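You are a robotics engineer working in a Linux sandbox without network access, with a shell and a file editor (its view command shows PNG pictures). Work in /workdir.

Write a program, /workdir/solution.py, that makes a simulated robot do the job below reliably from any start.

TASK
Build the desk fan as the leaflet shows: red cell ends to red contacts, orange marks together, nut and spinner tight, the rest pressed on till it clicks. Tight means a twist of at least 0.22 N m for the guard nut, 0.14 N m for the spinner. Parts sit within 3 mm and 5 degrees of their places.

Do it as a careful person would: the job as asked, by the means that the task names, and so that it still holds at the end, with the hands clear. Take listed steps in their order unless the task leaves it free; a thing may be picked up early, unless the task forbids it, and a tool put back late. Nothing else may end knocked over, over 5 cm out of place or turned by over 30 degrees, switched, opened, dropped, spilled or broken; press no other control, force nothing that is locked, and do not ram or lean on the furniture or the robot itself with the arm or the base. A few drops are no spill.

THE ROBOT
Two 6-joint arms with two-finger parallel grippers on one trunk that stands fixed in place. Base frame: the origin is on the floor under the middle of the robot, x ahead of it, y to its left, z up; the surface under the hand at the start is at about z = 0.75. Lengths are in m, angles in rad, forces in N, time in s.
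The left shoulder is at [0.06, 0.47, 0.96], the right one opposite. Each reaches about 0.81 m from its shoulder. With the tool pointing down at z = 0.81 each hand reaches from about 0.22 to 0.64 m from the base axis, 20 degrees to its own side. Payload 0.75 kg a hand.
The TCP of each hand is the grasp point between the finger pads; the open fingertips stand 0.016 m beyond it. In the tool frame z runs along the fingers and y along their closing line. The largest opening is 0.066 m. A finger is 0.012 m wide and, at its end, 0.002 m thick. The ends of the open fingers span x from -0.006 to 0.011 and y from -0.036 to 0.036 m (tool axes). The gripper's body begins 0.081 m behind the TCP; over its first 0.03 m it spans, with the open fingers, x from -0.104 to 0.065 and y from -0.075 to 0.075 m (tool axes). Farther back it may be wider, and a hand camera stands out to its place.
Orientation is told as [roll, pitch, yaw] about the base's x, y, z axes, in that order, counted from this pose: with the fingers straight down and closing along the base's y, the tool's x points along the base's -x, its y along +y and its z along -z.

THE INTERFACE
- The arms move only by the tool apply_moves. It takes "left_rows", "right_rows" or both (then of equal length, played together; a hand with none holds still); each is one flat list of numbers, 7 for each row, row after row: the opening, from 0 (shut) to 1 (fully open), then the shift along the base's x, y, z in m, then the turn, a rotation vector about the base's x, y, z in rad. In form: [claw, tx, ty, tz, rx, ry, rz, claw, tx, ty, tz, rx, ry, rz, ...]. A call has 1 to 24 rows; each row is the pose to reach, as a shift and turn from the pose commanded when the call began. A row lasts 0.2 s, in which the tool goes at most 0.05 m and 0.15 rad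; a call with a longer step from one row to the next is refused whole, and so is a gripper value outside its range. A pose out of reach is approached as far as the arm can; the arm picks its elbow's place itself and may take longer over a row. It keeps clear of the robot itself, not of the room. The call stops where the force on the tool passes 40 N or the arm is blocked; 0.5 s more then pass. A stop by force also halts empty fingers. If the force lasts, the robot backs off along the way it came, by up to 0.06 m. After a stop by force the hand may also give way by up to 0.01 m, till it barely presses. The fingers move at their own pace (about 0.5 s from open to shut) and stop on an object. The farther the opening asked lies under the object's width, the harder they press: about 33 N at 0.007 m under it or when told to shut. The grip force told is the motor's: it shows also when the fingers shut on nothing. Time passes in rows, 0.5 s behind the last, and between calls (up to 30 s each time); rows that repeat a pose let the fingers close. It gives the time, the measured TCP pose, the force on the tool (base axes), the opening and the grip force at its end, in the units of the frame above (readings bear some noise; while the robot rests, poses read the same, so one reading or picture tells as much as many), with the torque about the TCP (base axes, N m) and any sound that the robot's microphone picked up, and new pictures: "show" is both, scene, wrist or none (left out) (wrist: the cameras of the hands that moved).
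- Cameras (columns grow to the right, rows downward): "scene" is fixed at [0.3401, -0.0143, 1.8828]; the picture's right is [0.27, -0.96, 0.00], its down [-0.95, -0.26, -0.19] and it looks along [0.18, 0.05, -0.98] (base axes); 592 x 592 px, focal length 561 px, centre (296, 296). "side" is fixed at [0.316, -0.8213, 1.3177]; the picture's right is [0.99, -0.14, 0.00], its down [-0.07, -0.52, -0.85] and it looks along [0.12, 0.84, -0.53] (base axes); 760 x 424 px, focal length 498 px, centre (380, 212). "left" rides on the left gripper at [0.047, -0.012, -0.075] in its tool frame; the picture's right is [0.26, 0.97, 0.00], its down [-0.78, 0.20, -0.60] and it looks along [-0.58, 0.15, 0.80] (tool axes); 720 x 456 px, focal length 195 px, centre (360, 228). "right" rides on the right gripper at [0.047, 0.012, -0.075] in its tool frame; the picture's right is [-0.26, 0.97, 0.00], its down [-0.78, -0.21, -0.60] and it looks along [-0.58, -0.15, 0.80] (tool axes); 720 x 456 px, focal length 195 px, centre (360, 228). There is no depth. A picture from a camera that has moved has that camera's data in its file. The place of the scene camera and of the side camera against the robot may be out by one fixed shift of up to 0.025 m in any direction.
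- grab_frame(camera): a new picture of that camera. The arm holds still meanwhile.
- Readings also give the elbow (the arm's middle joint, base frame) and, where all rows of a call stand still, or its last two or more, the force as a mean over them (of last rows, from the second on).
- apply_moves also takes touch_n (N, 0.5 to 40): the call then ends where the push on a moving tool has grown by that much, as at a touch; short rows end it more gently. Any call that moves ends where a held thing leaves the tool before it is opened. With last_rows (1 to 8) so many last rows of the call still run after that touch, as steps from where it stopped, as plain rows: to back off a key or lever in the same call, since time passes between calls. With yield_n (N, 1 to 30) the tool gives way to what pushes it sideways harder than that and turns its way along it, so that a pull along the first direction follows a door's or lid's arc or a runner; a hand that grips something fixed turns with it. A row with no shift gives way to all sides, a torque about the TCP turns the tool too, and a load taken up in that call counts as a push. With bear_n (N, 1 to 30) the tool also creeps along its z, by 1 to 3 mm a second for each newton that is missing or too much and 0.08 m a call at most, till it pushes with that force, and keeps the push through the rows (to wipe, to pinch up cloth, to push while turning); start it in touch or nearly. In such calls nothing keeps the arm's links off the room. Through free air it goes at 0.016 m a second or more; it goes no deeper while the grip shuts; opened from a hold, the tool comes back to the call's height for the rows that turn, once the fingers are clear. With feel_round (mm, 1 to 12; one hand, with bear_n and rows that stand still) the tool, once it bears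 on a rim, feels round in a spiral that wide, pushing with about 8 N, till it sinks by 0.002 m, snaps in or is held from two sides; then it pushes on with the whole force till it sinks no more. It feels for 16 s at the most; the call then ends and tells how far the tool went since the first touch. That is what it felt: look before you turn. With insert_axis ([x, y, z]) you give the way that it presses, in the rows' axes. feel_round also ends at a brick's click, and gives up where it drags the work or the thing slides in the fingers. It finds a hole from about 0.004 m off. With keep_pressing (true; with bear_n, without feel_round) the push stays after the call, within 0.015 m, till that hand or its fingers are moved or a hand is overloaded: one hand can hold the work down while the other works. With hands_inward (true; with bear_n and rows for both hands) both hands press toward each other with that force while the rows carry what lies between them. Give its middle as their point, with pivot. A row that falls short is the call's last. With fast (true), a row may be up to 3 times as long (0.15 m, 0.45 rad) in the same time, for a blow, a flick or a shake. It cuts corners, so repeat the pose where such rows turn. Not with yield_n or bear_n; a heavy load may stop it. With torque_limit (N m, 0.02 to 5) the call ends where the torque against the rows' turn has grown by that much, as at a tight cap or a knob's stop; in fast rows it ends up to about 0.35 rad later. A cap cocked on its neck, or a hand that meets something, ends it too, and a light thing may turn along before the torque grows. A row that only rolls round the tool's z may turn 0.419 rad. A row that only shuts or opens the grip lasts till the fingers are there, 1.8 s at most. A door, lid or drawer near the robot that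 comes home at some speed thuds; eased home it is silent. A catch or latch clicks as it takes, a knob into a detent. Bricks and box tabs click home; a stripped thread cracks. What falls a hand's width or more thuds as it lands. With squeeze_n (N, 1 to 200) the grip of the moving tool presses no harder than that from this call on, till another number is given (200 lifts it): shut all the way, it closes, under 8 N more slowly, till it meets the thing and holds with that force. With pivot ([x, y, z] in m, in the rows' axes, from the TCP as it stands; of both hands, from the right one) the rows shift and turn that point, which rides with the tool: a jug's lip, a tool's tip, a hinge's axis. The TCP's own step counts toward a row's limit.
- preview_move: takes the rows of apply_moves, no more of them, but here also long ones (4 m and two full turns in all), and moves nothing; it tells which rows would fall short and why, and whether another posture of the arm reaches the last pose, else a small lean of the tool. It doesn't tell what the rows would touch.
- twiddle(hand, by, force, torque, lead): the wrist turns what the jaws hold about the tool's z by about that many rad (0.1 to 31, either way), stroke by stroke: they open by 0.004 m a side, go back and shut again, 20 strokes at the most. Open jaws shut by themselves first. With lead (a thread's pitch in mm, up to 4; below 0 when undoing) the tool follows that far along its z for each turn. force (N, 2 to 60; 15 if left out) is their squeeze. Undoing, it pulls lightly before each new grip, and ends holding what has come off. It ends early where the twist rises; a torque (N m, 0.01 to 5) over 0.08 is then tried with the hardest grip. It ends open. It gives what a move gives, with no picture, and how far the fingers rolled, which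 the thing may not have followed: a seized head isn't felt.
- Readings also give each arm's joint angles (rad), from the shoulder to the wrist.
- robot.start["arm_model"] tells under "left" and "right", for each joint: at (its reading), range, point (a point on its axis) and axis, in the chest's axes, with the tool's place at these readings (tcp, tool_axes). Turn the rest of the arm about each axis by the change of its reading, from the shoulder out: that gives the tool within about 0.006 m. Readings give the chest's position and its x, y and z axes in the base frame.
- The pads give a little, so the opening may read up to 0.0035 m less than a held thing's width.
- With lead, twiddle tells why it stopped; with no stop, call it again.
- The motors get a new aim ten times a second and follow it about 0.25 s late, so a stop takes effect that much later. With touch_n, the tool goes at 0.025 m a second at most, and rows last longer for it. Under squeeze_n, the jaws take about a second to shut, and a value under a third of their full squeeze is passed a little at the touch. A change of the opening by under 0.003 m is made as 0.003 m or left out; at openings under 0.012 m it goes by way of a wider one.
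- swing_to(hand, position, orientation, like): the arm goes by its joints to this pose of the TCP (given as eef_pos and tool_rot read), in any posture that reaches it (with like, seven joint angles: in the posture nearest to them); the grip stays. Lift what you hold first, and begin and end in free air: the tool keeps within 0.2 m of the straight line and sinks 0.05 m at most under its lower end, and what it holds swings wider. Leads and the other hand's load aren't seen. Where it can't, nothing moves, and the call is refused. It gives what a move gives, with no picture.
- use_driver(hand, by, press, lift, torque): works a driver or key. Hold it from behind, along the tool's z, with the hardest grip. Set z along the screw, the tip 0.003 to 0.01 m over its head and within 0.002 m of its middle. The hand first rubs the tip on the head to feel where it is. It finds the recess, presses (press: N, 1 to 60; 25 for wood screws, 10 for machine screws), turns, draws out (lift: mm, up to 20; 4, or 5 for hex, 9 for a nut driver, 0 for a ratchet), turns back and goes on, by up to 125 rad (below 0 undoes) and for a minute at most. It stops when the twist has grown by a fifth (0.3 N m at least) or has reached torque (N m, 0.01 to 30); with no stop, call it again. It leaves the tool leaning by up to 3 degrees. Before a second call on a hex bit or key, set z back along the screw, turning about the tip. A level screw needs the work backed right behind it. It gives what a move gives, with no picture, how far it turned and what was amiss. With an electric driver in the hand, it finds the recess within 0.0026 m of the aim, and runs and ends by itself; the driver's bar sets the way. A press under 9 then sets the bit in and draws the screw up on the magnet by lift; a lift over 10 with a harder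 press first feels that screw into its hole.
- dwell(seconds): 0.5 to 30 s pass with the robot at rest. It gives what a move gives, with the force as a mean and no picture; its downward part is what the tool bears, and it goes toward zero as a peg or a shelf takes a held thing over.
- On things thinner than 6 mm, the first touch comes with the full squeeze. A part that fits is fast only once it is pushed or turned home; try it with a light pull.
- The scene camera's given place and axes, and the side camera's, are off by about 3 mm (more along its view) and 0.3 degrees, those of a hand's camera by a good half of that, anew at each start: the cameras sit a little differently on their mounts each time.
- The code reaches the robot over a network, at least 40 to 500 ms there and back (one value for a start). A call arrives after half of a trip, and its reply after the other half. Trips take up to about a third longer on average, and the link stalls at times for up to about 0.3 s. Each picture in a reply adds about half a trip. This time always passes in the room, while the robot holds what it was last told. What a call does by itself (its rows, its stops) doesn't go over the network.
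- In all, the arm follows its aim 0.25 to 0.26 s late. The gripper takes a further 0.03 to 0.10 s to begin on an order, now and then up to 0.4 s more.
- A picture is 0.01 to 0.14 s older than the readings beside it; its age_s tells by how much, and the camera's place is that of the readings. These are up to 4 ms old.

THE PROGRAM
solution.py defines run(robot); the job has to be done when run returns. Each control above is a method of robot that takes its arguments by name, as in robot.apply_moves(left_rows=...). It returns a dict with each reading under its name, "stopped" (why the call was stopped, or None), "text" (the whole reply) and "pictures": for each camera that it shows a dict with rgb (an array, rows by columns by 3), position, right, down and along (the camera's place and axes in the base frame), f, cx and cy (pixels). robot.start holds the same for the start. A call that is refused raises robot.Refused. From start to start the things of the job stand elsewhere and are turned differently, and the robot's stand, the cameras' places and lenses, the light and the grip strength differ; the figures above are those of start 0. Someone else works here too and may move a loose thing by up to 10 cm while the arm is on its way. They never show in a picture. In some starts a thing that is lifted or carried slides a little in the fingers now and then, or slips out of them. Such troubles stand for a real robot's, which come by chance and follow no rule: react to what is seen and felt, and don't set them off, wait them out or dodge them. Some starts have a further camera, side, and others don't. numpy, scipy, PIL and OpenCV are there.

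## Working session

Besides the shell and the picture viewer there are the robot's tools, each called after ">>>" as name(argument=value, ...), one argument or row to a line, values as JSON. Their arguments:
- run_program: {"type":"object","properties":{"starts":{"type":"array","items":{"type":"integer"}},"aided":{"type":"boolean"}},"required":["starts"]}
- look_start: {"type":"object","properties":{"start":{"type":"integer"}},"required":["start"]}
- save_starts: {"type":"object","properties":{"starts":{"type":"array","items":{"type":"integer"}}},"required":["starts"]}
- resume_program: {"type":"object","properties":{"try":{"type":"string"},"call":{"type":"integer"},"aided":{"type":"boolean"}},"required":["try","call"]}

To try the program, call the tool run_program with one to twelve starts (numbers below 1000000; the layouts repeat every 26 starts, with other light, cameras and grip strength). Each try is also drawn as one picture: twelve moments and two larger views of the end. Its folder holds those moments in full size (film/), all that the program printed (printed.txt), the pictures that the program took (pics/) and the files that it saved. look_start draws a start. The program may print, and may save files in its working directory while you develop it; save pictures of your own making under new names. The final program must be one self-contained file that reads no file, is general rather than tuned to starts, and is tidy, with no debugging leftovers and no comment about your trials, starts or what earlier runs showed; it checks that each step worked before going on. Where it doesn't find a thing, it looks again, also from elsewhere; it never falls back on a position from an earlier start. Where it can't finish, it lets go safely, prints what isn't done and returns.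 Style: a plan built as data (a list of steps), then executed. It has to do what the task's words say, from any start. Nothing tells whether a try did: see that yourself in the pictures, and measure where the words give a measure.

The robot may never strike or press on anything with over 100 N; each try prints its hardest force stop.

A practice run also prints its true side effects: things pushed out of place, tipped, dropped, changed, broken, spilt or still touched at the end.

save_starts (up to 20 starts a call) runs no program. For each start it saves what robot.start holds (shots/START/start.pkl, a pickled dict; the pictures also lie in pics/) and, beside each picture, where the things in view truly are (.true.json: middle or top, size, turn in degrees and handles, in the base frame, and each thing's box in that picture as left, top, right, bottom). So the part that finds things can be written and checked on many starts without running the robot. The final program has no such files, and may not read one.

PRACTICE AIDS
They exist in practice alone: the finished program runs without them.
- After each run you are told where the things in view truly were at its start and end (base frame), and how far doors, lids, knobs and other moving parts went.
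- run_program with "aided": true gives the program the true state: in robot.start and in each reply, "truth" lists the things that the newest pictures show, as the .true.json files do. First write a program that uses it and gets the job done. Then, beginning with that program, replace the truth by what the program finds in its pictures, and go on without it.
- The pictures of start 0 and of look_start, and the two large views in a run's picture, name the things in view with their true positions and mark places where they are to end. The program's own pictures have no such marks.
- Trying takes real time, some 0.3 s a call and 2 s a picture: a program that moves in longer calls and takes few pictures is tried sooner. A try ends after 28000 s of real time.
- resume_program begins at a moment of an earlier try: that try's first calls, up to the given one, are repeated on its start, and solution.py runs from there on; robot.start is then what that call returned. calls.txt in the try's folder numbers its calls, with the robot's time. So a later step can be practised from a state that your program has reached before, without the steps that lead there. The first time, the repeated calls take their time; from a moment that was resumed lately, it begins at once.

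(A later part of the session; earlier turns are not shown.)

>>> run_program(
  starts=[1,2,5,7,13,21],
  aided=true,
)

```text
start 1: the program ran to its end; ended at 830 s after 466 calls; force stops 3, the hardest at 40 N; side effects: none; picture: runs/042_start1/film.png
truly, at the start (base frame, m): desk fan base middle [0.514, 0.0, 0.763], turned -90.0 degrees; deep guard middle [0.595, 0.165, 0.772], turned -90.0 degrees; propeller middle [0.504, -0.384, 0.761], turned -137.0 degrees; battery cell middle [0.331, 0.453, 0.759], turned -22.0 degrees; battery cell middle [0.567, 0.37, 0.759], turned -172.0 degrees; base lid middle [0.711, 0.365, 0.763], turned 158.0 degrees; speed wheel middle [0.271, 0.135, 0.759], turned -81.0 degrees; column middle [0.455, -0.134, 0.793], turned -145.0 degrees; motor pod middle [0.307, -0.257, 0.8], turned -8.0 degrees; guard nut middle [0.432, -0.237, 0.758], turned -151.0 degrees; spinner middle [0.348, -0.006, 0.758], turned -160.0 degrees; domed guard middle [0.583, -0.184, 0.771], turned -104.0 degrees; hub cap middle [0.57, 0.289, 0.759], turned -153.0 degrees; cell rest middle [0.463, 0.14, 0.754], turned -90.0 degrees; cell rest middle [0.463, 0.245, 0.754], turned -90.0 degrees
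truly, at the end (base frame, m): desk fan base middle [0.514, 0.0, 0.763], turned -90.0 degrees; deep guard middle [0.595, 0.165, 0.772], turned -90.0 degrees; propeller middle [0.504, -0.384, 0.761], turned -137.0 degrees; battery cell middle [0.331, 0.453, 0.759], turned -22.0 degrees; battery cell middle [0.567, 0.37, 0.759], turned -172.0 degrees; base lid middle [0.711, 0.365, 0.763], turned 158.0 degrees; speed wheel middle [0.31, 0.158, 0.759], turned 17.0 degrees; column middle [0.408, -0.117, 0.793], turned -26.0 degrees; motor pod middle [0.333, -0.317, 0.8], turned -39.0 degrees; guard nut middle [0.309, -0.141, 0.758], turned 148.0 degrees; spinner middle [0.334, -0.042, 0.758], turned -81.0 degrees; domed guard middle [0.583, -0.184, 0.771], turned -104.0 degrees; hub cap middle [0.437, 0.356, 0.759], turned -101.0 degrees
calls 466 sim 830.3 wall 959 cpu 97

start 2: the program ran to its end; ended at 1229 s after 522 calls; force stops 0; side effects: none; picture: runs/042_start2/film.png
truly, at the start (base frame, m): desk fan base middle [0.493, -0.052, 0.763], turned -90.0 degrees; deep guard middle [0.605, 0.138, 0.772], turned -56.0 degrees; propeller middle [0.486, -0.469, 0.761], turned -160.0 degrees; battery cell middle [0.441, -0.182, 0.759], turned 135.0 degrees; battery cell middle [0.343, 0.151, 0.759], turned 78.0 degrees; base lid middle [0.668, 0.338, 0.763], turned -175.0 degrees; speed wheel middle [0.406, 0.392, 0.759], turned -95.0 degrees; column middle [0.488, -0.272, 0.793], turned 24.0 degrees; motor pod middle [0.33, -0.183, 0.8], turned 52.0 degrees; guard nut middle [0.318, -0.305, 0.758], turned 127.0 degrees; spinner middle [0.369, -0.001, 0.758], turned 158.0 degrees; domed guard middle [0.612, -0.224, 0.771], turned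 -92.0 degrees; hub cap middle [0.409, 0.155, 0.759], turned -16.0 degrees; cell rest middle [0.463, 0.09, 0.754], turned -90.0 degrees; cell rest middle [0.463, 0.195, 0.754], turned -90.0 degrees
truly, at the end (base frame, m): desk fan base middle [0.493, -0.052, 0.763], turned -90.0 degrees; deep guard middle [0.605, 0.138, 0.772], turned -56.0 degrees; propeller middle [0.486, -0.469, 0.761], turned -160.0 degrees; battery cell middle [0.441, -0.182, 0.759], turned 135.0 degrees; battery cell middle [0.343, 0.151, 0.759], turned 78.0 degrees; base lid middle [0.668, 0.338, 0.763], turned -175.0 degrees; speed wheel middle [0.42, 0.387, 0.759], turned -31.0 degrees; column middle [0.461, -0.296, 0.764], turned 18.0 degrees; motor pod middle [0.314, -0.239, 0.8], turned 48.0 degrees; guard nut middle [0.34, -0.362, 0.758], turned 29.0 degrees; spinner middle [0.369, -0.001, 0.758], turned 158.0 degrees; domed guard middle [0.612, -0.224, 0.771], turned -92.0 degrees; hub cap middle [0.395, 0.288, 0.759], turned 80.0 degrees
calls 522 sim 1228.7 wall 1453 cpu 251

start 5: the program ran to its end; ended at 1400 s after 529 calls; force stops 0; side effects: none; picture: runs/042_start5/film.png
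truly, at the start (base frame, m): desk fan base middle [0.464, -0.05, 0.763], turned -90.0 degrees; deep guard middle [0.579, 0.134, 0.772], turned -82.0 degrees; propeller middle [0.644, -0.397, 0.761], turned 75.0 degrees; battery cell middle [0.332, -0.04, 0.759], turned -151.0 degrees; battery cell middle [0.274, 0.441, 0.759], turned 87.0 degrees; base lid middle [0.653, 0.34, 0.763], turned 42.0 degrees; speed wheel middle [0.341, 0.041, 0.759], turned 128.0 degrees; column middle [0.459, -0.397, 0.793], turned -108.0 degrees; motor pod middle [0.63, -0.032, 0.8], turned 19.0 degrees; guard nut middle [0.377, -0.213, 0.758], turned 179.0 degrees; spinner middle [0.276, -0.279, 0.758], turned 33.0 degrees; domed guard middle [0.555, -0.218, 0.771], turned -85.0 degrees; hub cap middle [0.364, 0.364, 0.759], turned -79.0 degrees; cell rest middle [0.413, 0.195, 0.754], turned -90.0 degrees; cell rest middle [0.413, 0.09, 0.754], turned -90.0 degrees
truly, at the end (base frame, m): desk fan base middle [0.464, -0.051, 0.763], turned -91.0 degrees; deep guard middle [0.585, 0.136, 0.772], turned -83.0 degrees; propeller middle [0.644, -0.397, 0.761], turned 75.0 degrees; battery cell middle [0.332, -0.04, 0.759], turned -151.0 degrees; battery cell middle [0.274, 0.441, 0.759], turned 87.0 degrees; base lid middle [0.653, 0.34, 0.763], turned 42.0 degrees; speed wheel middle [0.341, 0.041, 0.759], turned 128.0 degrees; column middle [0.454, -0.394, 0.793], turned -51.0 degrees; motor pod middle [0.335, 0.15, 0.8], turned -80.0 degrees; guard nut middle [0.377, -0.213, 0.758], turned 179.0 degrees; spinner middle [0.276, -0.279, 0.758], turned 33.0 degrees; domed guard middle [0.555, -0.218, 0.771], turned -85.0 degrees; hub cap middle [0.364, 0.364, 0.759], turned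 -79.0 degrees; cell rest middle [0.413, 0.195, 0.754], turned -90.0 degrees
calls 529 sim 1399.8 wall 1650 cpu 224

start 7: the program ran to its end; ended at 778 s after 487 calls; force stops 0; side effects: none; picture: runs/042_start7/film.png
truly, at the start (base frame, m): desk fan base middle [0.514, 0.0, 0.763], turned -90.0 degrees; deep guard middle [0.574, 0.176, 0.772], turned -92.0 degrees; propeller middle [0.552, -0.365, 0.761], turned -169.0 degrees; battery cell middle [0.334, 0.141, 0.762], turned -45.0 degrees; battery cell middle [0.308, 0.342, 0.759], turned -71.0 degrees; base lid middle [0.722, 0.369, 0.763], turned -22.0 degrees; speed wheel middle [0.477, 0.284, 0.759], turned -92.0 degrees; column middle [0.474, -0.244, 0.793], turned 119.0 degrees; motor pod middle [0.351, -0.096, 0.8], turned -129.0 degrees; guard nut middle [0.498, -0.509, 0.758], turned 138.0 degrees; spinner middle [0.471, -0.109, 0.758], turned -13.0 degrees; domed guard middle [0.643, -0.18, 0.771], turned -89.0 degrees; hub cap middle [0.338, 0.487, 0.759], turned -35.0 degrees; cell rest middle [0.363, 0.15, 0.754], turned -98.0 degrees; cell rest middle [0.463, 0.14, 0.754], turned -90.0 degrees
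truly, at the end (base frame, m): desk fan base middle [0.514, 0.0, 0.763], turned -90.0 degrees; deep guard middle [0.574, 0.176, 0.772], turned -92.0 degrees; propeller middle [0.583, -0.401, 0.761], turned -154.0 degrees; battery cell middle [0.334, 0.141, 0.762], turned -45.0 degrees; battery cell middle [0.308, 0.342, 0.759], turned -71.0 degrees; base lid middle [0.722, 0.369, 0.763], turned -22.0 degrees; speed wheel middle [0.43, 0.282, 0.759], turned -95.0 degrees; column middle [0.457, -0.243, 0.793], turned -152.0 degrees; motor pod middle [0.358, -0.093, 0.8], turned -133.0 degrees; guard nut middle [0.407, -0.443, 0.758], turned 66.0 degrees; spinner middle [0.306, -0.269, 0.758], turned -40.0 degrees; domed guard middle [0.643, -0.18, 0.771], turned -89.0 degrees; hub cap middle [0.356, 0.458, 0.759], turned -97.0 degrees; cell rest middle [0.363, 0.15, 0.754], turned -98.0 degrees
calls 487 sim 777.8 wall 948 cpu 79

start 13: the program ran to its end; ended at 1128 s after 536 calls; force stops 1, the hardest at 40 N; side effects: none; picture: runs/042_start13/film.png
truly, at the start (base frame, m): desk fan base middle [0.48, -0.049, 0.763], turned -91.0 degrees; deep guard middle [0.535, 0.17, 0.772], turned -89.0 degrees; propeller middle [0.712, -0.326, 0.761], turned -98.0 degrees; battery cell middle [0.287, 0.131, 0.759], turned 15.0 degrees; battery cell middle [0.288, 0.048, 0.759], turned -28.0 degrees; base lid middle [0.588, 0.397, 0.763], turned 131.0 degrees; speed wheel middle [0.352, 0.36, 0.759], turned 37.0 degrees; column middle [0.382, -0.21, 0.793], turned -60.0 degrees; motor pod middle [0.332, -0.035, 0.8], turned -18.0 degrees; guard nut middle [0.365, -0.363, 0.758], turned -45.0 degrees; spinner middle [0.547, -0.422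, 0.758], turned -178.0 degrees; domed guard middle [0.524, -0.219, 0.771], turned -94.0 degrees; hub cap middle [0.333, 0.222, 0.759], turned -5.0 degrees; cell rest middle [0.413, 0.09, 0.754], turned -90.0 degrees; cell rest middle [0.413, 0.195, 0.754], turned -90.0 degrees
truly, at the end (base frame, m): desk fan base middle [0.48, -0.049, 0.763], turned -91.0 degrees; deep guard middle [0.535, 0.17, 0.772], turned -89.0 degrees; propeller middle [0.712, -0.326, 0.761], turned -98.0 degrees; battery cell middle [0.287, 0.131, 0.759], turned 15.0 degrees; battery cell middle [0.288, 0.048, 0.759], turned -28.0 degrees; base lid middle [0.588, 0.397, 0.763], turned 131.0 degrees; speed wheel middle [0.353, 0.359, 0.759], turned -26.0 degrees; column middle [0.327, -0.194, 0.764], turned -126.0 degrees; motor pod middle [0.349, -0.074, 0.8], turned -15.0 degrees; guard nut middle [0.357, -0.369, 0.758], turned -23.0 degrees; spinner middle [0.531, -0.42, 0.758], turned -105.0 degrees; domed guard middle [0.524, -0.219, 0.771], turned -94.0 degrees; hub cap middle [0.331, 0.257, 0.759], turned 50.0 degrees; cell rest middle [0.413, 0.195, 0.754], turned -90.0 degrees
calls 536 sim 1128.0 wall 1428 cpu 235

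start 21: the program ran to its end; ended at 991 s after 537 calls; force stops 0; side effects: none; picture: runs/042_start21/film.png
truly, at the start (base frame, m): desk fan base middle [0.528, 0.001, 0.763], turned -88.0 degrees; deep guard middle [0.582, 0.189, 0.772], turned -100.0 degrees; propeller middle [0.63, -0.396, 0.761], turned 103.0 degrees; battery cell middle [0.31, 0.141, 0.759], turned 105.0 degrees; battery cell middle [0.374, -0.024, 0.759], turned 124.0 degrees; base lid middle [0.729, 0.4, 0.763], turned -10.0 degrees; speed wheel middle [0.35, 0.236, 0.759], turned 23.0 degrees; column middle [0.39, -0.176, 0.793], turned 69.0 degrees; motor pod middle [0.288, -0.373, 0.8], turned -65.0 degrees; guard nut middle [0.499, -0.27, 0.758], turned -172.0 degrees; spinner middle [0.434, -0.387, 0.758], turned 180.0 degrees; domed guard middle [0.622, -0.17, 0.771], turned -87.0 degrees; hub cap middle [0.503, 0.354, 0.759], turned -59.0 degrees; cell rest middle [0.463, 0.245, 0.754], turned -90.0 degrees; cell rest middle [0.463, 0.14, 0.754], turned -90.0 degrees
truly, at the end (base frame, m): 
calls 537 sim 990.3 wall 1186 cpu 90
```

```bash
cd /workdir && wc -l src/*.py && dev/S 042 'DROPPED|RESULT|TROUBLE|REFUSED|SETUP' | cut -c1-220
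```

```text
  119 src/a_head.py
  223 src/b_shapes.py
  180 src/c_view.py
  157 src/d_belief.py
  253 src/e_arm.py
  141 src/f_find.py
  274 src/g_bench.py
  146 src/h_plan.py
  529 src/i_skills.py
 2022 total

## 042_start1: 44 DROPPED speed wheel [([0.338, 0.235, 0.761], 90, -8)]|94 RESULT speed wheel True [([0.31, 0.158, 0.759], 0, 17)]|116 DROPPED spinner [([0.428, 0.074, 0.764], 85, 67)]|142 TROUBLE the left arm was stoppe
## 042_start13: 41 DROPPED spinner [([0.535, -0.399, 0.758], 0, -105)]|66 RESULT spinner True [([0.531, -0.42, 0.758], 0, -105)]|88 DROPPED guard nut [([0.354, -0.311, 0.77], 90, 4)]|137 RESULT guard nut True [([0.357, -
## 042_start2: 42 DROPPED column [([0.461, -0.296, 0.764], 90, 18)]|67 TROUBLE the column is not where it was|97 TROUBLE the column is not where it was|127 TROUBLE the column is not where it was|157 TROUBLE the column is
## 042_start21: 41 DROPPED motor pod [([0.3, -0.275, 0.777], 90, -154)]|90 RESULT motor pod True [([0.332, -0.345, 0.8], 0, -79)]|112 DROPPED speed wheel [([0.319, 0.244, 0.759], 0, -174)]|241 TROUBLE no good grip on the
## 042_start5: 44 DROPPED motor pod [([0.505, 0.089, 0.776], 90, -120)]|85 TROUBLE the motor pod is not where it was|131 TROUBLE the motor pod is not where it was|177 TROUBLE the motor pod is not where it was|223 TROUBLE
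## 042_start7: 43 DROPPED motor pod [([0.272, -0.051, 0.777], 90, 63)]|93 RESULT motor pod True [([0.358, -0.093, 0.8], 0, -133)]|114 DROPPED guard nut [([0.415, -0.473, 0.758], 0, 66)]|140 RESULT guard nut True [([0.407
```

```bash
cd /workdir && cat src/a_head.py src/b_shapes.py
```

```text
"""Builds the desk fan of the leaflet with two arms.

The parts are found in the scene camera's picture. From then on one Kalman
filter keeps the poses of the parts and the errors of arms and cameras, fed by
the edges of the parts in every picture. PLAN, at the end, lists the steps.
"""
import copy
import re
from dataclasses import dataclass
from typing import Callable

import cv2
import numpy as np
from scipy.optimize import linear_sum_assignment
from scipy.spatial.transform import Rotation

MM = 1e-3
DEG = np.pi / 180
TABLE = 0.75
UP = np.array([0.0, 0.0, 1.0])
FULL_OPENING = 66 * MM


class Trouble(Exception):
    """A step did not go as planned."""


# ---------------------------------------------------------------- geometry

def pose(shift=(0, 0, 0), turn=(0, 0, 0)):
    """A 4 x 4 pose from a shift and a rotation vector or matrix."""
    turn = np.asarray(turn, float)
    result = np.eye(4)
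    result[:3, :3] = turn if turn.ndim == 2 else cv2.Rodrigues(turn)[0]
    result[:3, 3] = shift
    return result


def about_x(angle):
    return pose(turn=(angle, 0, 0))


def about_y(angle):
    return pose(turn=(0, angle, 0))


def about_z(angle):
    return pose(turn=(0, 0, angle))


def spins(step):
    """Turns all round z, `step` degrees apart."""
    return np.array([about_z(angle * DEG) for angle in range(0, 360, step)])


def along_z(length):
    return pose((0, 0, length))


def raised(frame, height):
    return along_z(height) @ frame


def inverse(frame):
    return pose(-frame[:3, :3].T @ frame[:3, 3], frame[:3, :3].T)


def moved(frame, points):
    return np.asarray(points) @ frame[:3, :3].T + frame[:3, 3]


def placed(frames, points):
    """The points as moved by each of several poses."""
    return points @ frames[:, :3, :3].transpose(0, 2, 1) + frames[:, None, :3, 3]


def difference(start, end):
    """Shift and rotation vector from one pose to another, in base axes."""
    turn = Rotation.from_matrix(end[:3, :3] @ start[:3, :3].T).as_rotvec()
    return np.r_[end[:3, 3] - start[:3, 3], turn]


def adjoint(frame):
    """Maps a small motion in a frame's own axes to a twist in its parent's."""
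    result = np.zeros((6, 6))
    result[:3, :3] = result[3:, 3:] = frame[:3, :3]
    result[:3, 3:] = np.cross(frame[:3, 3], frame[:3, :3].T).T
    return result


def spread(shift_mm, turn_deg):
    """Six standard deviations, each half given as one number or as three."""
    return np.r_[np.ones(3) * shift_mm * MM, np.ones(3) * turn_deg * DEG]


def length(vectors):
    return np.linalg.norm(vectors, axis=-1)


def heading(vectors):
    return np.arctan2(vectors[..., 1], vectors[..., 0])


def wrapped(angle):
    return (angle + np.pi) % (2 * np.pi) - np.pi


def angle_between(first, second):
    return np.arctan2(length(np.cross(first, second)), np.dot(first, second))


def circle(radius, z, count, x=0.0, y=0.0):
    angle = np.linspace(0, 2 * np.pi, count, endpoint=False)
    return np.c_[x + radius * np.cos(angle), y + radius * np.sin(angle), np.full(count, z)]


def ramp(value, low, high):
    """0 at `low`, 1 at `high`, a straight line between."""
    return np.clip((value - low) / (high - low), 0, 1)
# ---------------------------------------------------------------- shapes of the parts

@dataclass(frozen=True)
class Grip:
    """Where the fingertips go on a part, in mm.

    width: between them; low: their height on the part if they come from its top;
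    high: the same if they come from its foot; aside: how far off its axis, for a rim.
    """
    width: float
    low: float
    high: float = 0.0
    aside: float = 0.0

    def holds(self, tilts, depth=5):
        """Poses of the tool in the part's frame, all round it, at these tilts (degrees) from its axis."""
        frames, rolls = [], spins(180 if max(tilts) > 90 else 360)
        for tilt in tilts:
            height = np.interp(tilt, [0, 50, 130, 180], [self.low, self.low + 3.5, self.high - 3.5, self.high])
            for aside in {self.aside, -self.aside}:
                tips = np.array([depth * np.sin(tilt * DEG), aside, height]) * MM
                frames.extend(pose(tips, (0, np.pi - tilt * DEG, 0)) @ rolls @ inverse(FINGERTIPS))
        return (spins(10)[:, None] @ np.array(frames)).reshape(-1, 4, 4)


class Shape:
    """A part as a solid of revolution about z. Measures are given in mm.

    profile: corners (r, z) of its section; rings: circles (r, z) that show as
    edges; walls: cylinders (r, from z, to z) whose outlines show; lines: further
    edges, as polylines; lumps: balls (x, y, z, r) that stand out of the section;
    paint: its main colour; marks: places (x, y, z, colour) that tell it from others;
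    period: after how many degrees of turning it looks the same again.
    """

    MARGIN = 60

    def __init__(self, profile, rings, walls=(), lines=(), lumps=(), paint="pale", marks=(), period=1, grip=None):
        self.paint, self.marks, self.period, self.grip = paint, marks, period, grip
        self.profile = np.array(profile, float) * MM
        self.rings = np.reshape(rings, (-1, 2)) * MM
        self.walls = np.reshape(walls, (-1, 3)) * MM
        self.bars = np.reshape([pair for line in lines for pair in zip(line, line[1:])], (-1, 2, 3)) * MM
        self.lumps = np.reshape(lumps, (-1, 4)) * MM
        self.radius, self.top = self.profile.max(0)
        self.foot = self.profile[:, 1].min()
        self.small = self.radius < 30 * MM
        self.extent = length(self.profile).max()
        corners = np.round((self.profile - [0, self.foot]) / MM).astype(np.int32) + [0, self.MARGIN]
        air = np.ones(tuple(corners.max(0)[::-1] + self.MARGIN), np.uint8)
        cv2.fillPoly(air, [corners], 0)
        self.gaps = cv2.distanceTransform(air, cv2.DIST_L2, 5) * MM
        self.cloud = np.vstack([circle(r, z, 8 + int(r / (3 * MM))) for r, z in self.profile])
        z, r = np.nonzero(air == 0)
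        random = np.random.default_rng(0)
        some, angle = random.choice(len(r), 150, p=r / r.sum()), random.uniform(0, 2 * np.pi, 150)
        r, z = r[some] * MM, (z[some] - self.MARGIN) * MM + self.foot
        self.filling = np.c_[r * np.cos(angle), r * np.sin(angle), z]
        self.middle = z.mean()

    def resting(self, x, y, tilt=0.0, direction=0.0):
        """The part's pose on the table, with its middle over (x, y) and its axis tilted toward the direction."""
        height = np.max(self.profile @ [np.sin(tilt), -np.cos(tilt)]) + self.middle * np.cos(tilt)
        return pose((x, y, TABLE + height), direction * UP) @ about_y(tilt) @ along_z(-self.middle)

    def gap(self, points):
        """How far points are from the part, up to MARGIN."""
        row = np.clip((points[..., 2] - self.foot) / MM + self.MARGIN + 0.5, 0, self.gaps.shape[0] - 1)
        column = np.minimum(np.hypot(points[..., 0], points[..., 1]) / MM + 0.5, self.gaps.shape[1] - 1)
        gap = self.gaps[row.astype(int), column.astype(int)]
        for lump in self.lumps:
            gap = np.minimum(gap, length(points - lump[:3]) - lump[3])
        return gap

    def hides(self, points, eye):
        """Which of the points lie behind the part as seen from the eye."""
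        distance = length(eye - points)[:, None]
        ray = (eye - points) / distance
        (r0, z0), (r1, z1) = self.profile.T, np.roll(self.profile, -1, 0).T
        rise = np.where(abs(z1 - z0) < 1e-6, 1e-6, z1 - z0)
        slope = (r1 - r0) / rise
        radius, growth = r0 + slope * (points[:, 2:] - z0), slope * ray[:, 2:]
        a = (ray[:, :2] ** 2).sum(1, keepdims=True) - growth ** 2
        b = (points[:, :2] * ray[:, :2]).sum(1, keepdims=True) - radius * growth
        c = (points[:, :2] ** 2).sum(1, keepdims=True) - radius ** 2
        square = b * b - a * c
        hidden = np.zeros(len(points), bool)
        for sign in (-1, 1):
            way = (sign * np.sqrt(np.maximum(square, 0)) - b) / (a + 1e-18)
            share = (points[:, 2:] + way * ray[:, 2:] - z0) / rise
            hidden |= ((square > 0) & (way > 0.4 * MM) & (way < distance) & (share >= 0) & (share <= 1)).any(1)
        return hidden

    def edges(self, eye, pitch):
        """Points about `pitch` apart on the edges that the eye sees, and the edges' directions."""
        points, directions = [], []
        for r, z in self.rings:
            points.append(circle(r, z, int(np.clip(2 * np.pi * r / pitch, 12, 120))))
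            directions.append(np.cross(UP, points[-1]))
        aside = length(eye[:2])
        for r, low, high in self.walls:
            if aside < 1.1 * r:
                continue
            count = int(max(1, (high - low) / pitch * aside / length(eye - low * UP)))
            heights = low + (high - low) * (np.arange(count) + 0.5) / count
            for angle in heading(eye) + np.array([-1, 1]) * np.arccos(r / aside):
                points.append(np.outer(heights, UP) + [r * np.cos(angle), r * np.sin(angle), 0])
                directions.append(np.tile(UP, (count, 1)))
        for start, end in self.bars:
            count = int(max(1, length(end - start) / pitch))
            points.append(start + np.outer((np.arange(count) + 0.5) / count, end - start))
            directions.append(np.tile(end - start, (count, 1)))
        points, directions = np.vstack(points), np.vstack(directions)
        seen = ~self.hides(points, eye)
        return points[seen], directions[seen]


def rectangle(x0, x1, y0, y1, z):
    return [(x0, y0, z), (x1, y0, z), (x1, y1, z), (x0, y1, z), (x0, y0, z)]


def hoop(radius, z, x, y):
    return circle(radius, z, 16, x, y)[[*range(16), 0]]


BLADE = np.array([(20.7, -7.3, 4.1), (36.1, -13.8, 3.2), (47.8, -16.4, 2.6), (56, -13.8, 2.9), (62.7, -6.1, 4),
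                  (65.9, 9.3, 6.6), (60.9, 26.9, 10.1), (52.4, 35.4, 12.8), (46, 34.5, 14.1), (34.8, 18.8, 13.7),
                  (26, 11.1, 13)])

BASE = Shape(
    [(0, 0), (68, 0), (70, 2), (70, 26), (68, 26), (67, 25), (67, 5), (16, 5), (16, 24), (13, 24), (12, 23),
     (12, 5), (0, 5)],
    rings=[(70, 26), (67, 25), (67, 5), (16, 5), (16, 24), (12, 23), (70, 2)],
    walls=[(70, 2, 26), (16, 5, 24)],
    lines=[rectangle(23.5, 58.5, -17.3, 17.3, 7), hoop(11, 17, -42, 0)],
    lumps=[(x, y, 16, 6) for x in (-35, 35) for y in (-43, 43)],
    paint="blue", marks=[(-35, -38, 20, "red"), (-35, 38, 20, "red"), (0, -71.5, 25, "red"), (-42, 0, 17, "pale"),
                         (50, -10, 7, "green"), (32, 10, 7, "green")],
    period=360, grip=Grip(3, 9, 16, 68.5))
CELL = Shape(
    [(0, -32.5), (9, -32.5), (9, 32.5), (0, 32.5)],
    rings=[(9, -32.5), (9, -23.6), (9, 32.5)], walls=[(9, -32.5, 32.5)],
    paint="lime", marks=[(0, 0, -29, "red"), (0, 0, 25, "lime")], grip=Grip(18, -3.5, 3.5))
LID = Shape(
    [(14, 0), (66, 0), (66, 6), (70, 6), (70, 10), (21, 10), (21, 26), (15.5, 26), (14, 24.4)],
    rings=[(70, 10), (70, 6), (14, 24.4), (21, 26), (21, 10)],
    lines=[[(-7, -69, 10.5), (-7, -60, 10.5), (7, -60, 10.5), (7, -69, 10.5)]],
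    lumps=[(46, 0, 16, 4)],
    marks=[(-3, -66, 10.5, "red"), (3, -66, 10.5, "red")], period=360, grip=Grip(42, 13, 20))
WHEEL = Shape(
    [(0, 0), (10.7, 0), (10.7, 16), (10.2, 18), (0, 18)],
    rings=[(10.7, 0), (10.2, 18)], walls=[(10.7, 0, 16)],
    paint="blue", grip=Grip(21.6, 4, 14))
COLUMN = Shape(
    [(0, 0), (10.5, 0), (12, 1.8), (12, 21), (14.2, 21), (14.2, 73), (13, 74), (9, 74), (9, 84.6), (7.5, 86), (0, 86)],
    rings=[(14.2, 73), (9, 84.6), (12, 1.8), (9, 74), (14.2, 21), (14.2, 60), (14.2, 56.4)],
    walls=[(12, 2, 20), (14.2, 21, 73), (9, 74, 84)],
    paint="blue", marks=[(0, 0, 83, "pale")], grip=Grip(28.4, 47, 45))
POD = Shape(
    [(0, 0), (22, 0), (27, 8), (27, 44), (12, 44), (12, 61), (10, 63.5), (4, 63.5), (4, 99), (2, 101), (0, 101)],
    rings=[(22, 0), (27, 44), (12, 44), (27, 8), (12, 61), (4, 99)],
    walls=[(27, 8, 44), (12, 44, 61), (4, 64, 99)],
    paint="blue", marks=[(x, y, 58, "pale") for x in (-5, 5) for y in (-5, 5)], grip=Grip(54, 22, 30))
GUARD = Shape(
    [(12.2, 0), (58, 0), (75, 22), (75, 44), (73, 44), (72, 43), (72, 22), (57, 3), (12.2, 3)],
    rings=[(75, 44), (72, 43), (72, 22), (75, 22), (12.2, 3), (28, 3)], walls=[(75, 22, 44)],
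    marks=[(0, 0, 2, "green")], grip=Grip(3, 26, 33, 73.5))
NUT = Shape(
    [(12.2, 0), (19.5, 0), (19.5, 16), (12.2, 16)],
    rings=[(12.2, 0), (19.5, 0), (19.5, 16), (12.2, 16)], walls=[(19.5, 0, 16)],
    grip=Grip(39, 4, 12))
PROPELLER = Shape(
    [(4, 0), (66, 1), (66, 2), (18, 2), (18, 23), (4, 23)],
    rings=[(18, 23), (4, 23)],
    lines=[moved(about_z(72 * DEG * k), BLADE) for k in range(5)],
    paint="any", period=72, grip=Grip(36, 14.5, 21))
SPINNER = Shape(
    [(0, 0), (13.7, 0), (13.7, 12.6), (12, 16), (0, 16)],
    rings=[(13.7, 0), (13.7, 12.6), (12, 16)], walls=[(13.7, 0, 12.6)],
    grip=Grip(27.4, 3.5, 11.5))
DOME = Shape(
    [(69, 0), (70, 0), (71.5, 2), (71.5, 6.5), (75, 6.5), (75, 14.2), (69, 14.2), (22, 30), (22, 42), (13, 42),
     (12, 41), (12, 34.5), (0, 34.5), (0, 28), (22, 28), (69, 12)],
    rings=[(75, 6.5), (75, 14.2), (69, 14.2), (22, 42), (12, 41), (12, 34.5), (71.5, 2), (22, 30)],
    walls=[(75, 6.5, 14.2)],
    marks=[(0, 0, 38, "pale")], grip=Grip(44, 32.5, 39))
CAP = Shape(
    [(0, 0), (10.5, 0), (12, 1.5), (12, 7.5), (17, 7.5), (17, 15.3), (14, 18), (0, 18)],
    rings=[(12, 1.5), (17, 7.5), (17, 15.3), (14, 18)], walls=[(17, 7.5, 15.3)],
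    paint="blue", grip=Grip(34, 8.5, 14.5))

FINGERTIPS = pose((2 * MM, 0, 16 * MM))

# One finger in the tool frame, with y counted from the face of its pad: the edges that
# locate a hand's camera, and the convex pieces that cover the finger in its pictures.
FINGER_EDGES = np.array([[(5.61, 0.14, 16.4), (-1.14, -0.01, 16.0)], [(-2.46, 0.23, 14.63), (-24.12, 6.17, -46.61)],
                         [(7.87, 2.6, 16.17), (15.84, 18.16, -21.94)], [(10.61, 6.26, -43.9), (17.89, 7.17, -51.58)],
                         [(13.3, 7.81, -55.52), (4.39, 7.48, -55.66)]]) * MM
FINGER_PIECES = [np.array(piece) * MM for piece in (
    [(7, 0, 17), (7.5, 2.6, 17), (-2.7, 0, 17), (-2.7, 2.6, 17), (-29.5, 7.5, -52), (17, 20, -27), (18.3, 8, -58)],
    [(15, 19, -20), (18.8, 6.5, -39), (25, 8, -50), (24, 30, -42), (27, 32, -52), (18.3, 9, -60), (22, 32, -62)],
    [(-29.5, 7.5, -52), (18.3, 8, -58), (20, 32, -62), (18, 12, -78), (-30, 12, -80), (18, 34, -78)])]
RAIL = np.array([(x, y, z) for x in (-40, 22) for y in (-80, 80) for z in (-74, -84)]) * MM


def box_points(xs, ys, zs, pitch):
    """Points on the faces of a box whose ranges are given in mm."""
    grid = np.stack(np.meshgrid(*(np.linspace(a, b, 2 + int((b - a) / pitch)) for a, b in (xs, ys, zs))), -1)
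    grid = grid.reshape(-1, 3)
    return grid[((grid == grid.min(0)) | (grid == grid.max(0))).any(1)] * MM


FINGER_CLOUD = np.array([(x, y, 16 - back) for back in (0, 5, 10, 17, 25, 35, 45, 57, 70, 85)
                         for x in (-3 - 0.36 * back, 2 - 0.08 * back, 7.5 + 0.22 * back)
                         for y in (0.09 * back, 2.5 + 0.41 * back)]) * MM
HAND_BOXES = [((-60, 35), (-78, 78), (-125, -73)), ((-130, 68), (-40, 40), (-125, -73))]
HAND_CORNERS = np.vstack([box_points(*box, np.inf) for box in HAND_BOXES])
HAND_CLOUD = np.vstack([*(box_points(*box, 15) for box in HAND_BOXES), box_points((-45, 45), (-45, 45), (-240, -150), 30)])


def gripper_cloud(opening):
    finger = FINGER_CLOUD + [0, opening / 2, 0]
    return np.vstack([finger, finger * [1, -1, 1], HAND_CLOUD])
```

```bash
cd /workdir && cat src/c_view.py src/d_belief.py
```

```text
# ---------------------------------------------------------------- pictures

class View:
    """One picture, and the camera (a Body) that took it."""

    def __init__(self, picture, camera):
        self.camera = camera
        self.focal = picture["f"]
        self.centre = np.array([picture["cx"], picture["cy"]]) - 0.5
        self.image = cv2.GaussianBlur(np.asarray(picture["rgb"], np.float32), (0, 0), 0.6)
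        self.open = np.zeros(self.image.shape[:2], np.float32)
        self.open[4:-4, 4:-4] = 1
        self.unexplained = np.ones_like(self.open)
        self.fields, self.paints = {}, {}

    @staticmethod
    def told_pose(picture):
        """Where the robot says that the camera is."""
        left, _, right = np.linalg.svd(np.array([picture["right"], picture["down"], picture["along"]]).T)
        return pose(picture["position"], left @ right)

    def eye(self):
        return self.camera.pose()[:3, 3]

    def project(self, points):
        local = moved(inverse(self.camera.pose()), points)
        return local[..., :2] / np.maximum(local[..., 2:], 2 * MM) * self.focal + self.centre

    def on_level(self, pixels, z):
        """The points at height z that the pixels show."""
        frame = self.camera.pose()
        rays = np.insert((pixels - self.centre) / self.focal, 2, 1, axis=-1) @ frame[:3, :3].T
        return frame[:3, 3] + rays * (z - frame[2, 3]) / rays[..., 2:]

    def flow(self, points):
        """How the points' pixels move with a twist of the points: n x 2 x 6."""
        frame = self.camera.pose()
        local = moved(inverse(frame), points)
        depth = np.maximum(local[:, 2], 2 * MM)[:, None, None]
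        shift = self.focal / depth * (frame[:3, :2].T - local[:, :2, None] / depth * frame[:3, 2])
        return np.concatenate([shift, np.cross(points[:, None], shift)], axis=2)

    def outside(self, clouds):
        """A mask of the pixels that keep clear of the convex hull of each cloud of points."""
        mask = np.ones_like(self.open)
        for points in clouds:
            points = points[moved(inverse(self.camera.pose()), points)[:, 2] > -30 * MM]
            if len(points) > 2:
                hull = cv2.convexHull(np.round(self.project(points)).astype(np.int32))
                cv2.fillConvexPoly(mask, hull, 0)
                cv2.polylines(mask, [hull], True, 0, 7)
        return mask

    def explain(self, parts):
        self.unexplained = self.outside(part.cloud() for part in parts)

    @staticmethod
    def sample(image, pixels):
        grid = np.asarray(pixels, np.float32).reshape(len(pixels), -1, 2)
        values = cv2.remap(image, grid, None, cv2.INTER_LINEAR, borderMode=cv2.BORDER_REPLICATE)
        return values.reshape(np.shape(pixels)[:-1] + image.shape[2:])

    def shows(self, pixels):
        return self.sample(self.open, pixels) > 0.9

    def paint(self, name):
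        """How far each pixel has the named colour, from 0 to 1."""
        if not self.paints:
            light = self.image[..., 1] + 4
            red, blue = (np.log((self.image[..., channel] + 4) / light) for channel in (0, 2))
            self.paints = {
                "green": ramp(red + blue, -0.14, -0.26) * ramp(red - blue, 0.1, 0) * ramp(blue, 0.04, -0.03),
                "blue": ramp(blue, -0.02, 0.07) * ramp(blue - red, 0.1, 0.22) * ramp(light, 45, 75),
                "pale": ramp(np.hypot(red, blue), 0.24, 0.14) * ramp(light, 85, 120),
                "lime": ramp(red - blue, 0.08, 0.2) * ramp(red, 0.1, 0.02) * ramp(light, 80, 120),
                "red": ramp(red, 0.06, 0.35)}
            self.paints["any"] = np.minimum(sum(self.paints[colour] for colour in ("blue", "pale", "lime", "red")), 1)
        return self.paints[name]

    def field(self, blur):
        """The picture's edges as vectors at twice their angle, of about equal length for all clear edges."""
        if not self.fields:
            across, down = (cv2.Sobel(self.image, cv2.CV_32F, *order) / 8 for order in ((1, 0), (0, 1)))
            xx, yy, xy = (across ** 2).sum(2), (down ** 2).sum(2), (across * down).sum(2)
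            self.fields[0] = np.dstack([xx - yy, 2 * xy]) * (self.open / (xx + yy + 60))[..., None]
        if blur not in self.fields:
            self.fields[blur] = cv2.GaussianBlur(self.fields[0], (0, 0), blur)
        return self.fields[blur]

    def without(self, parts):
        """A copy of the view in which the edges of these parts are rubbed out."""
        other, field = copy.copy(self), self.field(0).copy()
        for outline in outlines_of(self, parts, parts):
            for x, y in np.round(outline.project()[0]).astype(int).tolist():
                cv2.circle(field, (x, y), 2, (0, 0), -1)
        other.fields = {0: field}
        return other

    def edginess(self, pixels, normals, blur):
        """How well edges with these normals fit the picture at these pixels, each from -1 to 1."""
        values = self.sample(self.field(blur), pixels)
        x, y = normals[..., 0], normals[..., 1]
        return values[..., 0] * np.float32(x * x - y * y) + values[..., 1] * np.float32(2 * x * y)

    def nearest_edges(self, pixels, normals, reach):
        """For each pixel, the way along its normal to the likeliest edge, and that edge's weight."""
        steps = np.arange(-reach - 1, reach + 1.01, 0.5)
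        line = pixels[:, None] + normals[:, None] * steps[:, None]
        beside = (normals[:, ::-1] * [1, -1])[:, None]
        colours = sum(self.sample(self.image, line + k * beside) for k in (-1, 0, 1)) / 3
        slope = length(colours[:, 2:] - colours[:, :-2])
        before, at, after, steps = slope[:, :-2], slope[:, 1:-1], slope[:, 2:], steps[2:-2]
        merit = (at > before) * (at >= after) * at / (at + 15) * np.exp(-(steps / reach) ** 2)
        best = np.arange(len(pixels)), merit.argmax(1)
        before, at, after = before[best], at[best], after[best]
        way = steps[best[1]] + 0.25 * np.clip((before - after) / (before - 2 * at + after - 1e-6), -1, 1)
        return way, (merit[best] > 0) * at ** 2 / (at ** 2 + 64) / (1 + (way / (0.4 * reach)) ** 2)


class Outline:
    """The edges of one part that a view should show."""

    def __init__(self, view, part, others):
        self.view, self.part = view, part
        frame, eye = part.pose(), view.eye()
        pitch = 2.5 * length(eye - frame[:3, 3]) / view.focal
        points, directions = part.shape.edges(moved(inverse(frame), eye), pitch)
        placed = moved(frame, points)
        seen = (abs(view.project(placed) - view.centre) < view.centre + 10).all(1)
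        seen[seen] = ~hidden_by(others, placed[seen], eye)
        self.points, self.directions = points[seen], directions[seen]

    def project(self):
        """The edge points' pixels, normals and flow."""
        frame = self.part.pose()
        points = moved(frame, self.points)
        flow = self.view.flow(points)
        along = np.einsum("nij,nj->ni", flow[:, :, :3], self.directions @ frame[:3, :3].T)
        return self.view.project(points), along[:, ::-1] * [1, -1] / (length(along)[:, None] + 1e-12), flow

    def agreement(self):
        """How well the picture bears out each edge point that it shows, about 0 to 1."""
        if not len(self.points):
            return np.zeros(0)
        pixels, normals, _ = self.project()
        return self.view.edginess(pixels, normals, 0)[self.view.shows(pixels)]

    def match(self, reach):
        """Normal equations for the twist that takes the part onto the picture's edges."""
        pixels, normals, flow = self.project()
        way, weight = self.view.nearest_edges(pixels, normals, reach)
        weight = weight * self.view.shows(pixels)
        rows = np.einsum("ni,nij->nj", normals, flow)
        matrix, vector = rows.T * weight @ rows, rows.T * weight @ way
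        doubt = adjoint(self.part.pose()) * spread(0.2, 0.2 * MM / self.part.shape.extent / DEG)
        damping = np.eye(6) + matrix @ doubt @ doubt.T
        return np.linalg.solve(damping, matrix), np.linalg.solve(damping, vector)


def outlines_of(view, parts, among):
    return [Outline(view, part, [other for other in among if other is not part]) for part in parts]


def agreement(outlines):
    """The mean agreement of these outlines, and on how many points it rests."""
    values = np.concatenate([outline.agreement() for outline in outlines])
    return values.sum() / max(len(values), 20), len(values)


def hidden_by(parts, points, eye):
    """Which of the points lie behind one of the parts."""
    hidden = np.zeros(len(points), bool)
    rays = (points - eye) / length(points - eye)[:, None]
    for part in parts:
        frame = part.pose()
        near = ~hidden & (length(np.cross(rays, frame[:3, 3] - eye)) < part.shape.extent)
        if near.any():
            back = inverse(frame)
            hidden[near] = part.shape.hides(moved(back, points[near]), moved(back, eye))
    return hidden
# ---------------------------------------------------------------- what is believed about the room

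class Belief:
    """A Kalman filter over the poses of a tree of bodies, six numbers for each."""

    def __init__(self):
        self.bodies = []
        self.covariance = np.zeros((0, 0))
        self.random = np.random.default_rng(0)

    def add(self, body, doubt):
        self.bodies.append(body)
        self.covariance = np.pad(self.covariance, (0, 6))
        self.covariance[-6:, -6:] = np.diag(doubt ** 2)
        return slice(len(self.covariance) - 6, len(self.covariance))

    def nudge(self, change):
        for body in self.bodies:
            body.nudge(change[body.slot])

    def saved(self):
        return self.covariance.copy(), [dict(vars(body)) for body in self.bodies]

    def restore(self, saved):
        self.covariance = saved[0].copy()
        for body, values in zip(self.bodies, saved[1]):
            vars(body).update(values)

    def search(self, outlines):
        """The likely change of state that lays the outlines best on the picture, found by random trial."""
        view = outlines[0].view
        pixels, normals, flows = zip(*(outline.project() for outline in outlines))
        values, vectors = np.linalg.eigh(self.covariance)
        root = vectors * np.sqrt(np.maximum(values, 0))
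        camera = view.camera.jacobian()
        flow = np.vstack([f @ ((o.part.jacobian() - camera) @ root) for o, f in zip(outlines, flows)])
        some = self.random.permutation(len(flow))[:500]
        pixels, normals, flow = np.vstack(pixels)[some], np.vstack(normals)[some], flow[some].reshape(-1, len(root))
        axes = np.linalg.eigh(flow.T @ flow)[1][:, -6:]
        flow = np.float32(flow @ axes)
        sizes = np.sqrt(2 * (flow ** 2).mean(0)) + 1e-6
        if sizes.max() < 0.7:
            return np.zeros(len(root))
        trials = 1.3 * self.random.normal(size=(4000 if sizes.max() > 4 else 1000, 6))
        for blur in [b for b in (5, 3.5, 2.5) if b < sizes.max()] + [1.8, 1.3, 1, 1]:
            fit = view.edginess(np.float32(pixels) + (np.float32(trials) @ flow.T).reshape(len(trials), -1, 2),
                                normals, blur).mean(1)
            best = trials[np.argsort((trials ** 2).sum(1) * 0.002 / blur - fit)[:40]]
            trials = np.repeat(best, 20, 0)
            trials[1:] += self.random.normal(size=trials[1:].shape) * np.minimum(0.5 * blur / sizes, 0.5)
        return root @ axes @ best[0]

    def absorb(self, outlines, search=True, least=0.25):
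        """Corrects the state by the picture. Outlines that agree less than `least` have no say."""
        outlines = [outline for outline in outlines if len(outline.points) >= 12]
        if not outlines:
            return
        change = self.search(outlines) if search else np.zeros(len(self.covariance))
        self.nudge(change)
        size = len(change)
        for reach in (3, 2.5, 2, 1.5, 1.5):
            if reach == 2:
                outlines = [outline for outline in outlines if agreement([outline])[0] > least]
            matrix, vector = np.zeros((size, size)), np.zeros(size)
            for outline in outlines:
                jacobian = outline.part.jacobian() - outline.view.camera.jacobian()
                own_matrix, own_vector = outline.match(reach)
                matrix += jacobian.T @ own_matrix @ jacobian
                vector += jacobian.T @ own_vector
            covariance = np.linalg.solve(np.eye(size) + self.covariance @ matrix, self.covariance)
            step = covariance @ (vector + matrix @ change) - change
            self.nudge(step)
            change += step
        self.covariance = (covariance + covariance.T) / 2


class Body:
    """A frame whose pose in its parent (None: the room) is only known so well."""

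    def __init__(self, belief, parent, local, doubt):
        self.belief, self.parent, self.local = belief, parent, local
        self.slot = belief.add(self, doubt)

    def pose(self):
        return self.parent.pose() @ self.local if self.parent else self.local

    def place(self):
        return self.pose()[:3, 3]

    def nudge(self, change):
        self.local = self.local @ pose(change[:3], change[3:])

    def own_jacobian(self):
        return adjoint(self.pose())

    def jacobian(self):
        """The body's twist in the room for each number of the state."""
        result = self.parent.jacobian() if self.parent else np.zeros((6, len(self.belief.covariance)))
        result[:, self.slot] = self.own_jacobian()
        return result

    def loosen(self, frame, doubt):
        """Allows for an unseen motion with these standard deviations in the axes of `frame`."""
        root = adjoint(inverse(self.pose()) @ frame) * doubt
        self.belief.covariance[self.slot, self.slot] += root @ root.T

    def scale_doubt(self, factor):
        self.belief.covariance[self.slot] *= factor
        self.belief.covariance[:, self.slot] *= factor

    def put(self, parent, local):
        """Sets the body exactly here, whatever was believed before."""
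        self.parent, self.local = parent, local
        self.scale_doubt(0)

    def attach(self, parent):
        """Makes the body ride with another from where it is now."""
        frame = self.pose()
        mapping = np.eye(len(self.belief.covariance))
        mapping[self.slot] = adjoint(inverse(frame)) @ (self.jacobian() - (parent.jacobian() if parent else 0))
        self.belief.covariance = mapping @ self.belief.covariance @ mapping.T
        self.parent, self.local = parent, inverse(parent.pose()) @ frame if parent else frame


class Part(Body):
    """A part of the fan. Its parent is the hand that holds it, the part that it sits on, or None."""

    def __init__(self, belief, name, shape):
        super().__init__(belief, None, pose(), spread(0, 0))
        self.name, self.shape = name, shape
        self.grip = shape.grip
        self.known = self.strayed = False

    def middle(self):
        return moved(self.pose(), self.shape.middle * UP)

    def cloud(self):
        return moved(self.pose(), self.shape.cloud)

    def tilt(self):
        return angle_between(self.pose()[:3, 2], UP)

    def stands(self):
        return self.tilt() < 3 * DEG and self.place()[2] < TABLE + 3 * MM

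    def rides_on(self, other):
        return self is other or isinstance(self.parent, Part) and self.parent.rides_on(other)

    def lose(self):
        self.put(None, self.pose())
        self.known, self.strayed = False, True

    def loosen(self, frame, doubt):
        super().loosen(frame, doubt)
        if self.shape.period == 1:
            spin = self.slot.stop - 1
            self.belief.covariance[spin] = self.belief.covariance[:, spin] = 0
```

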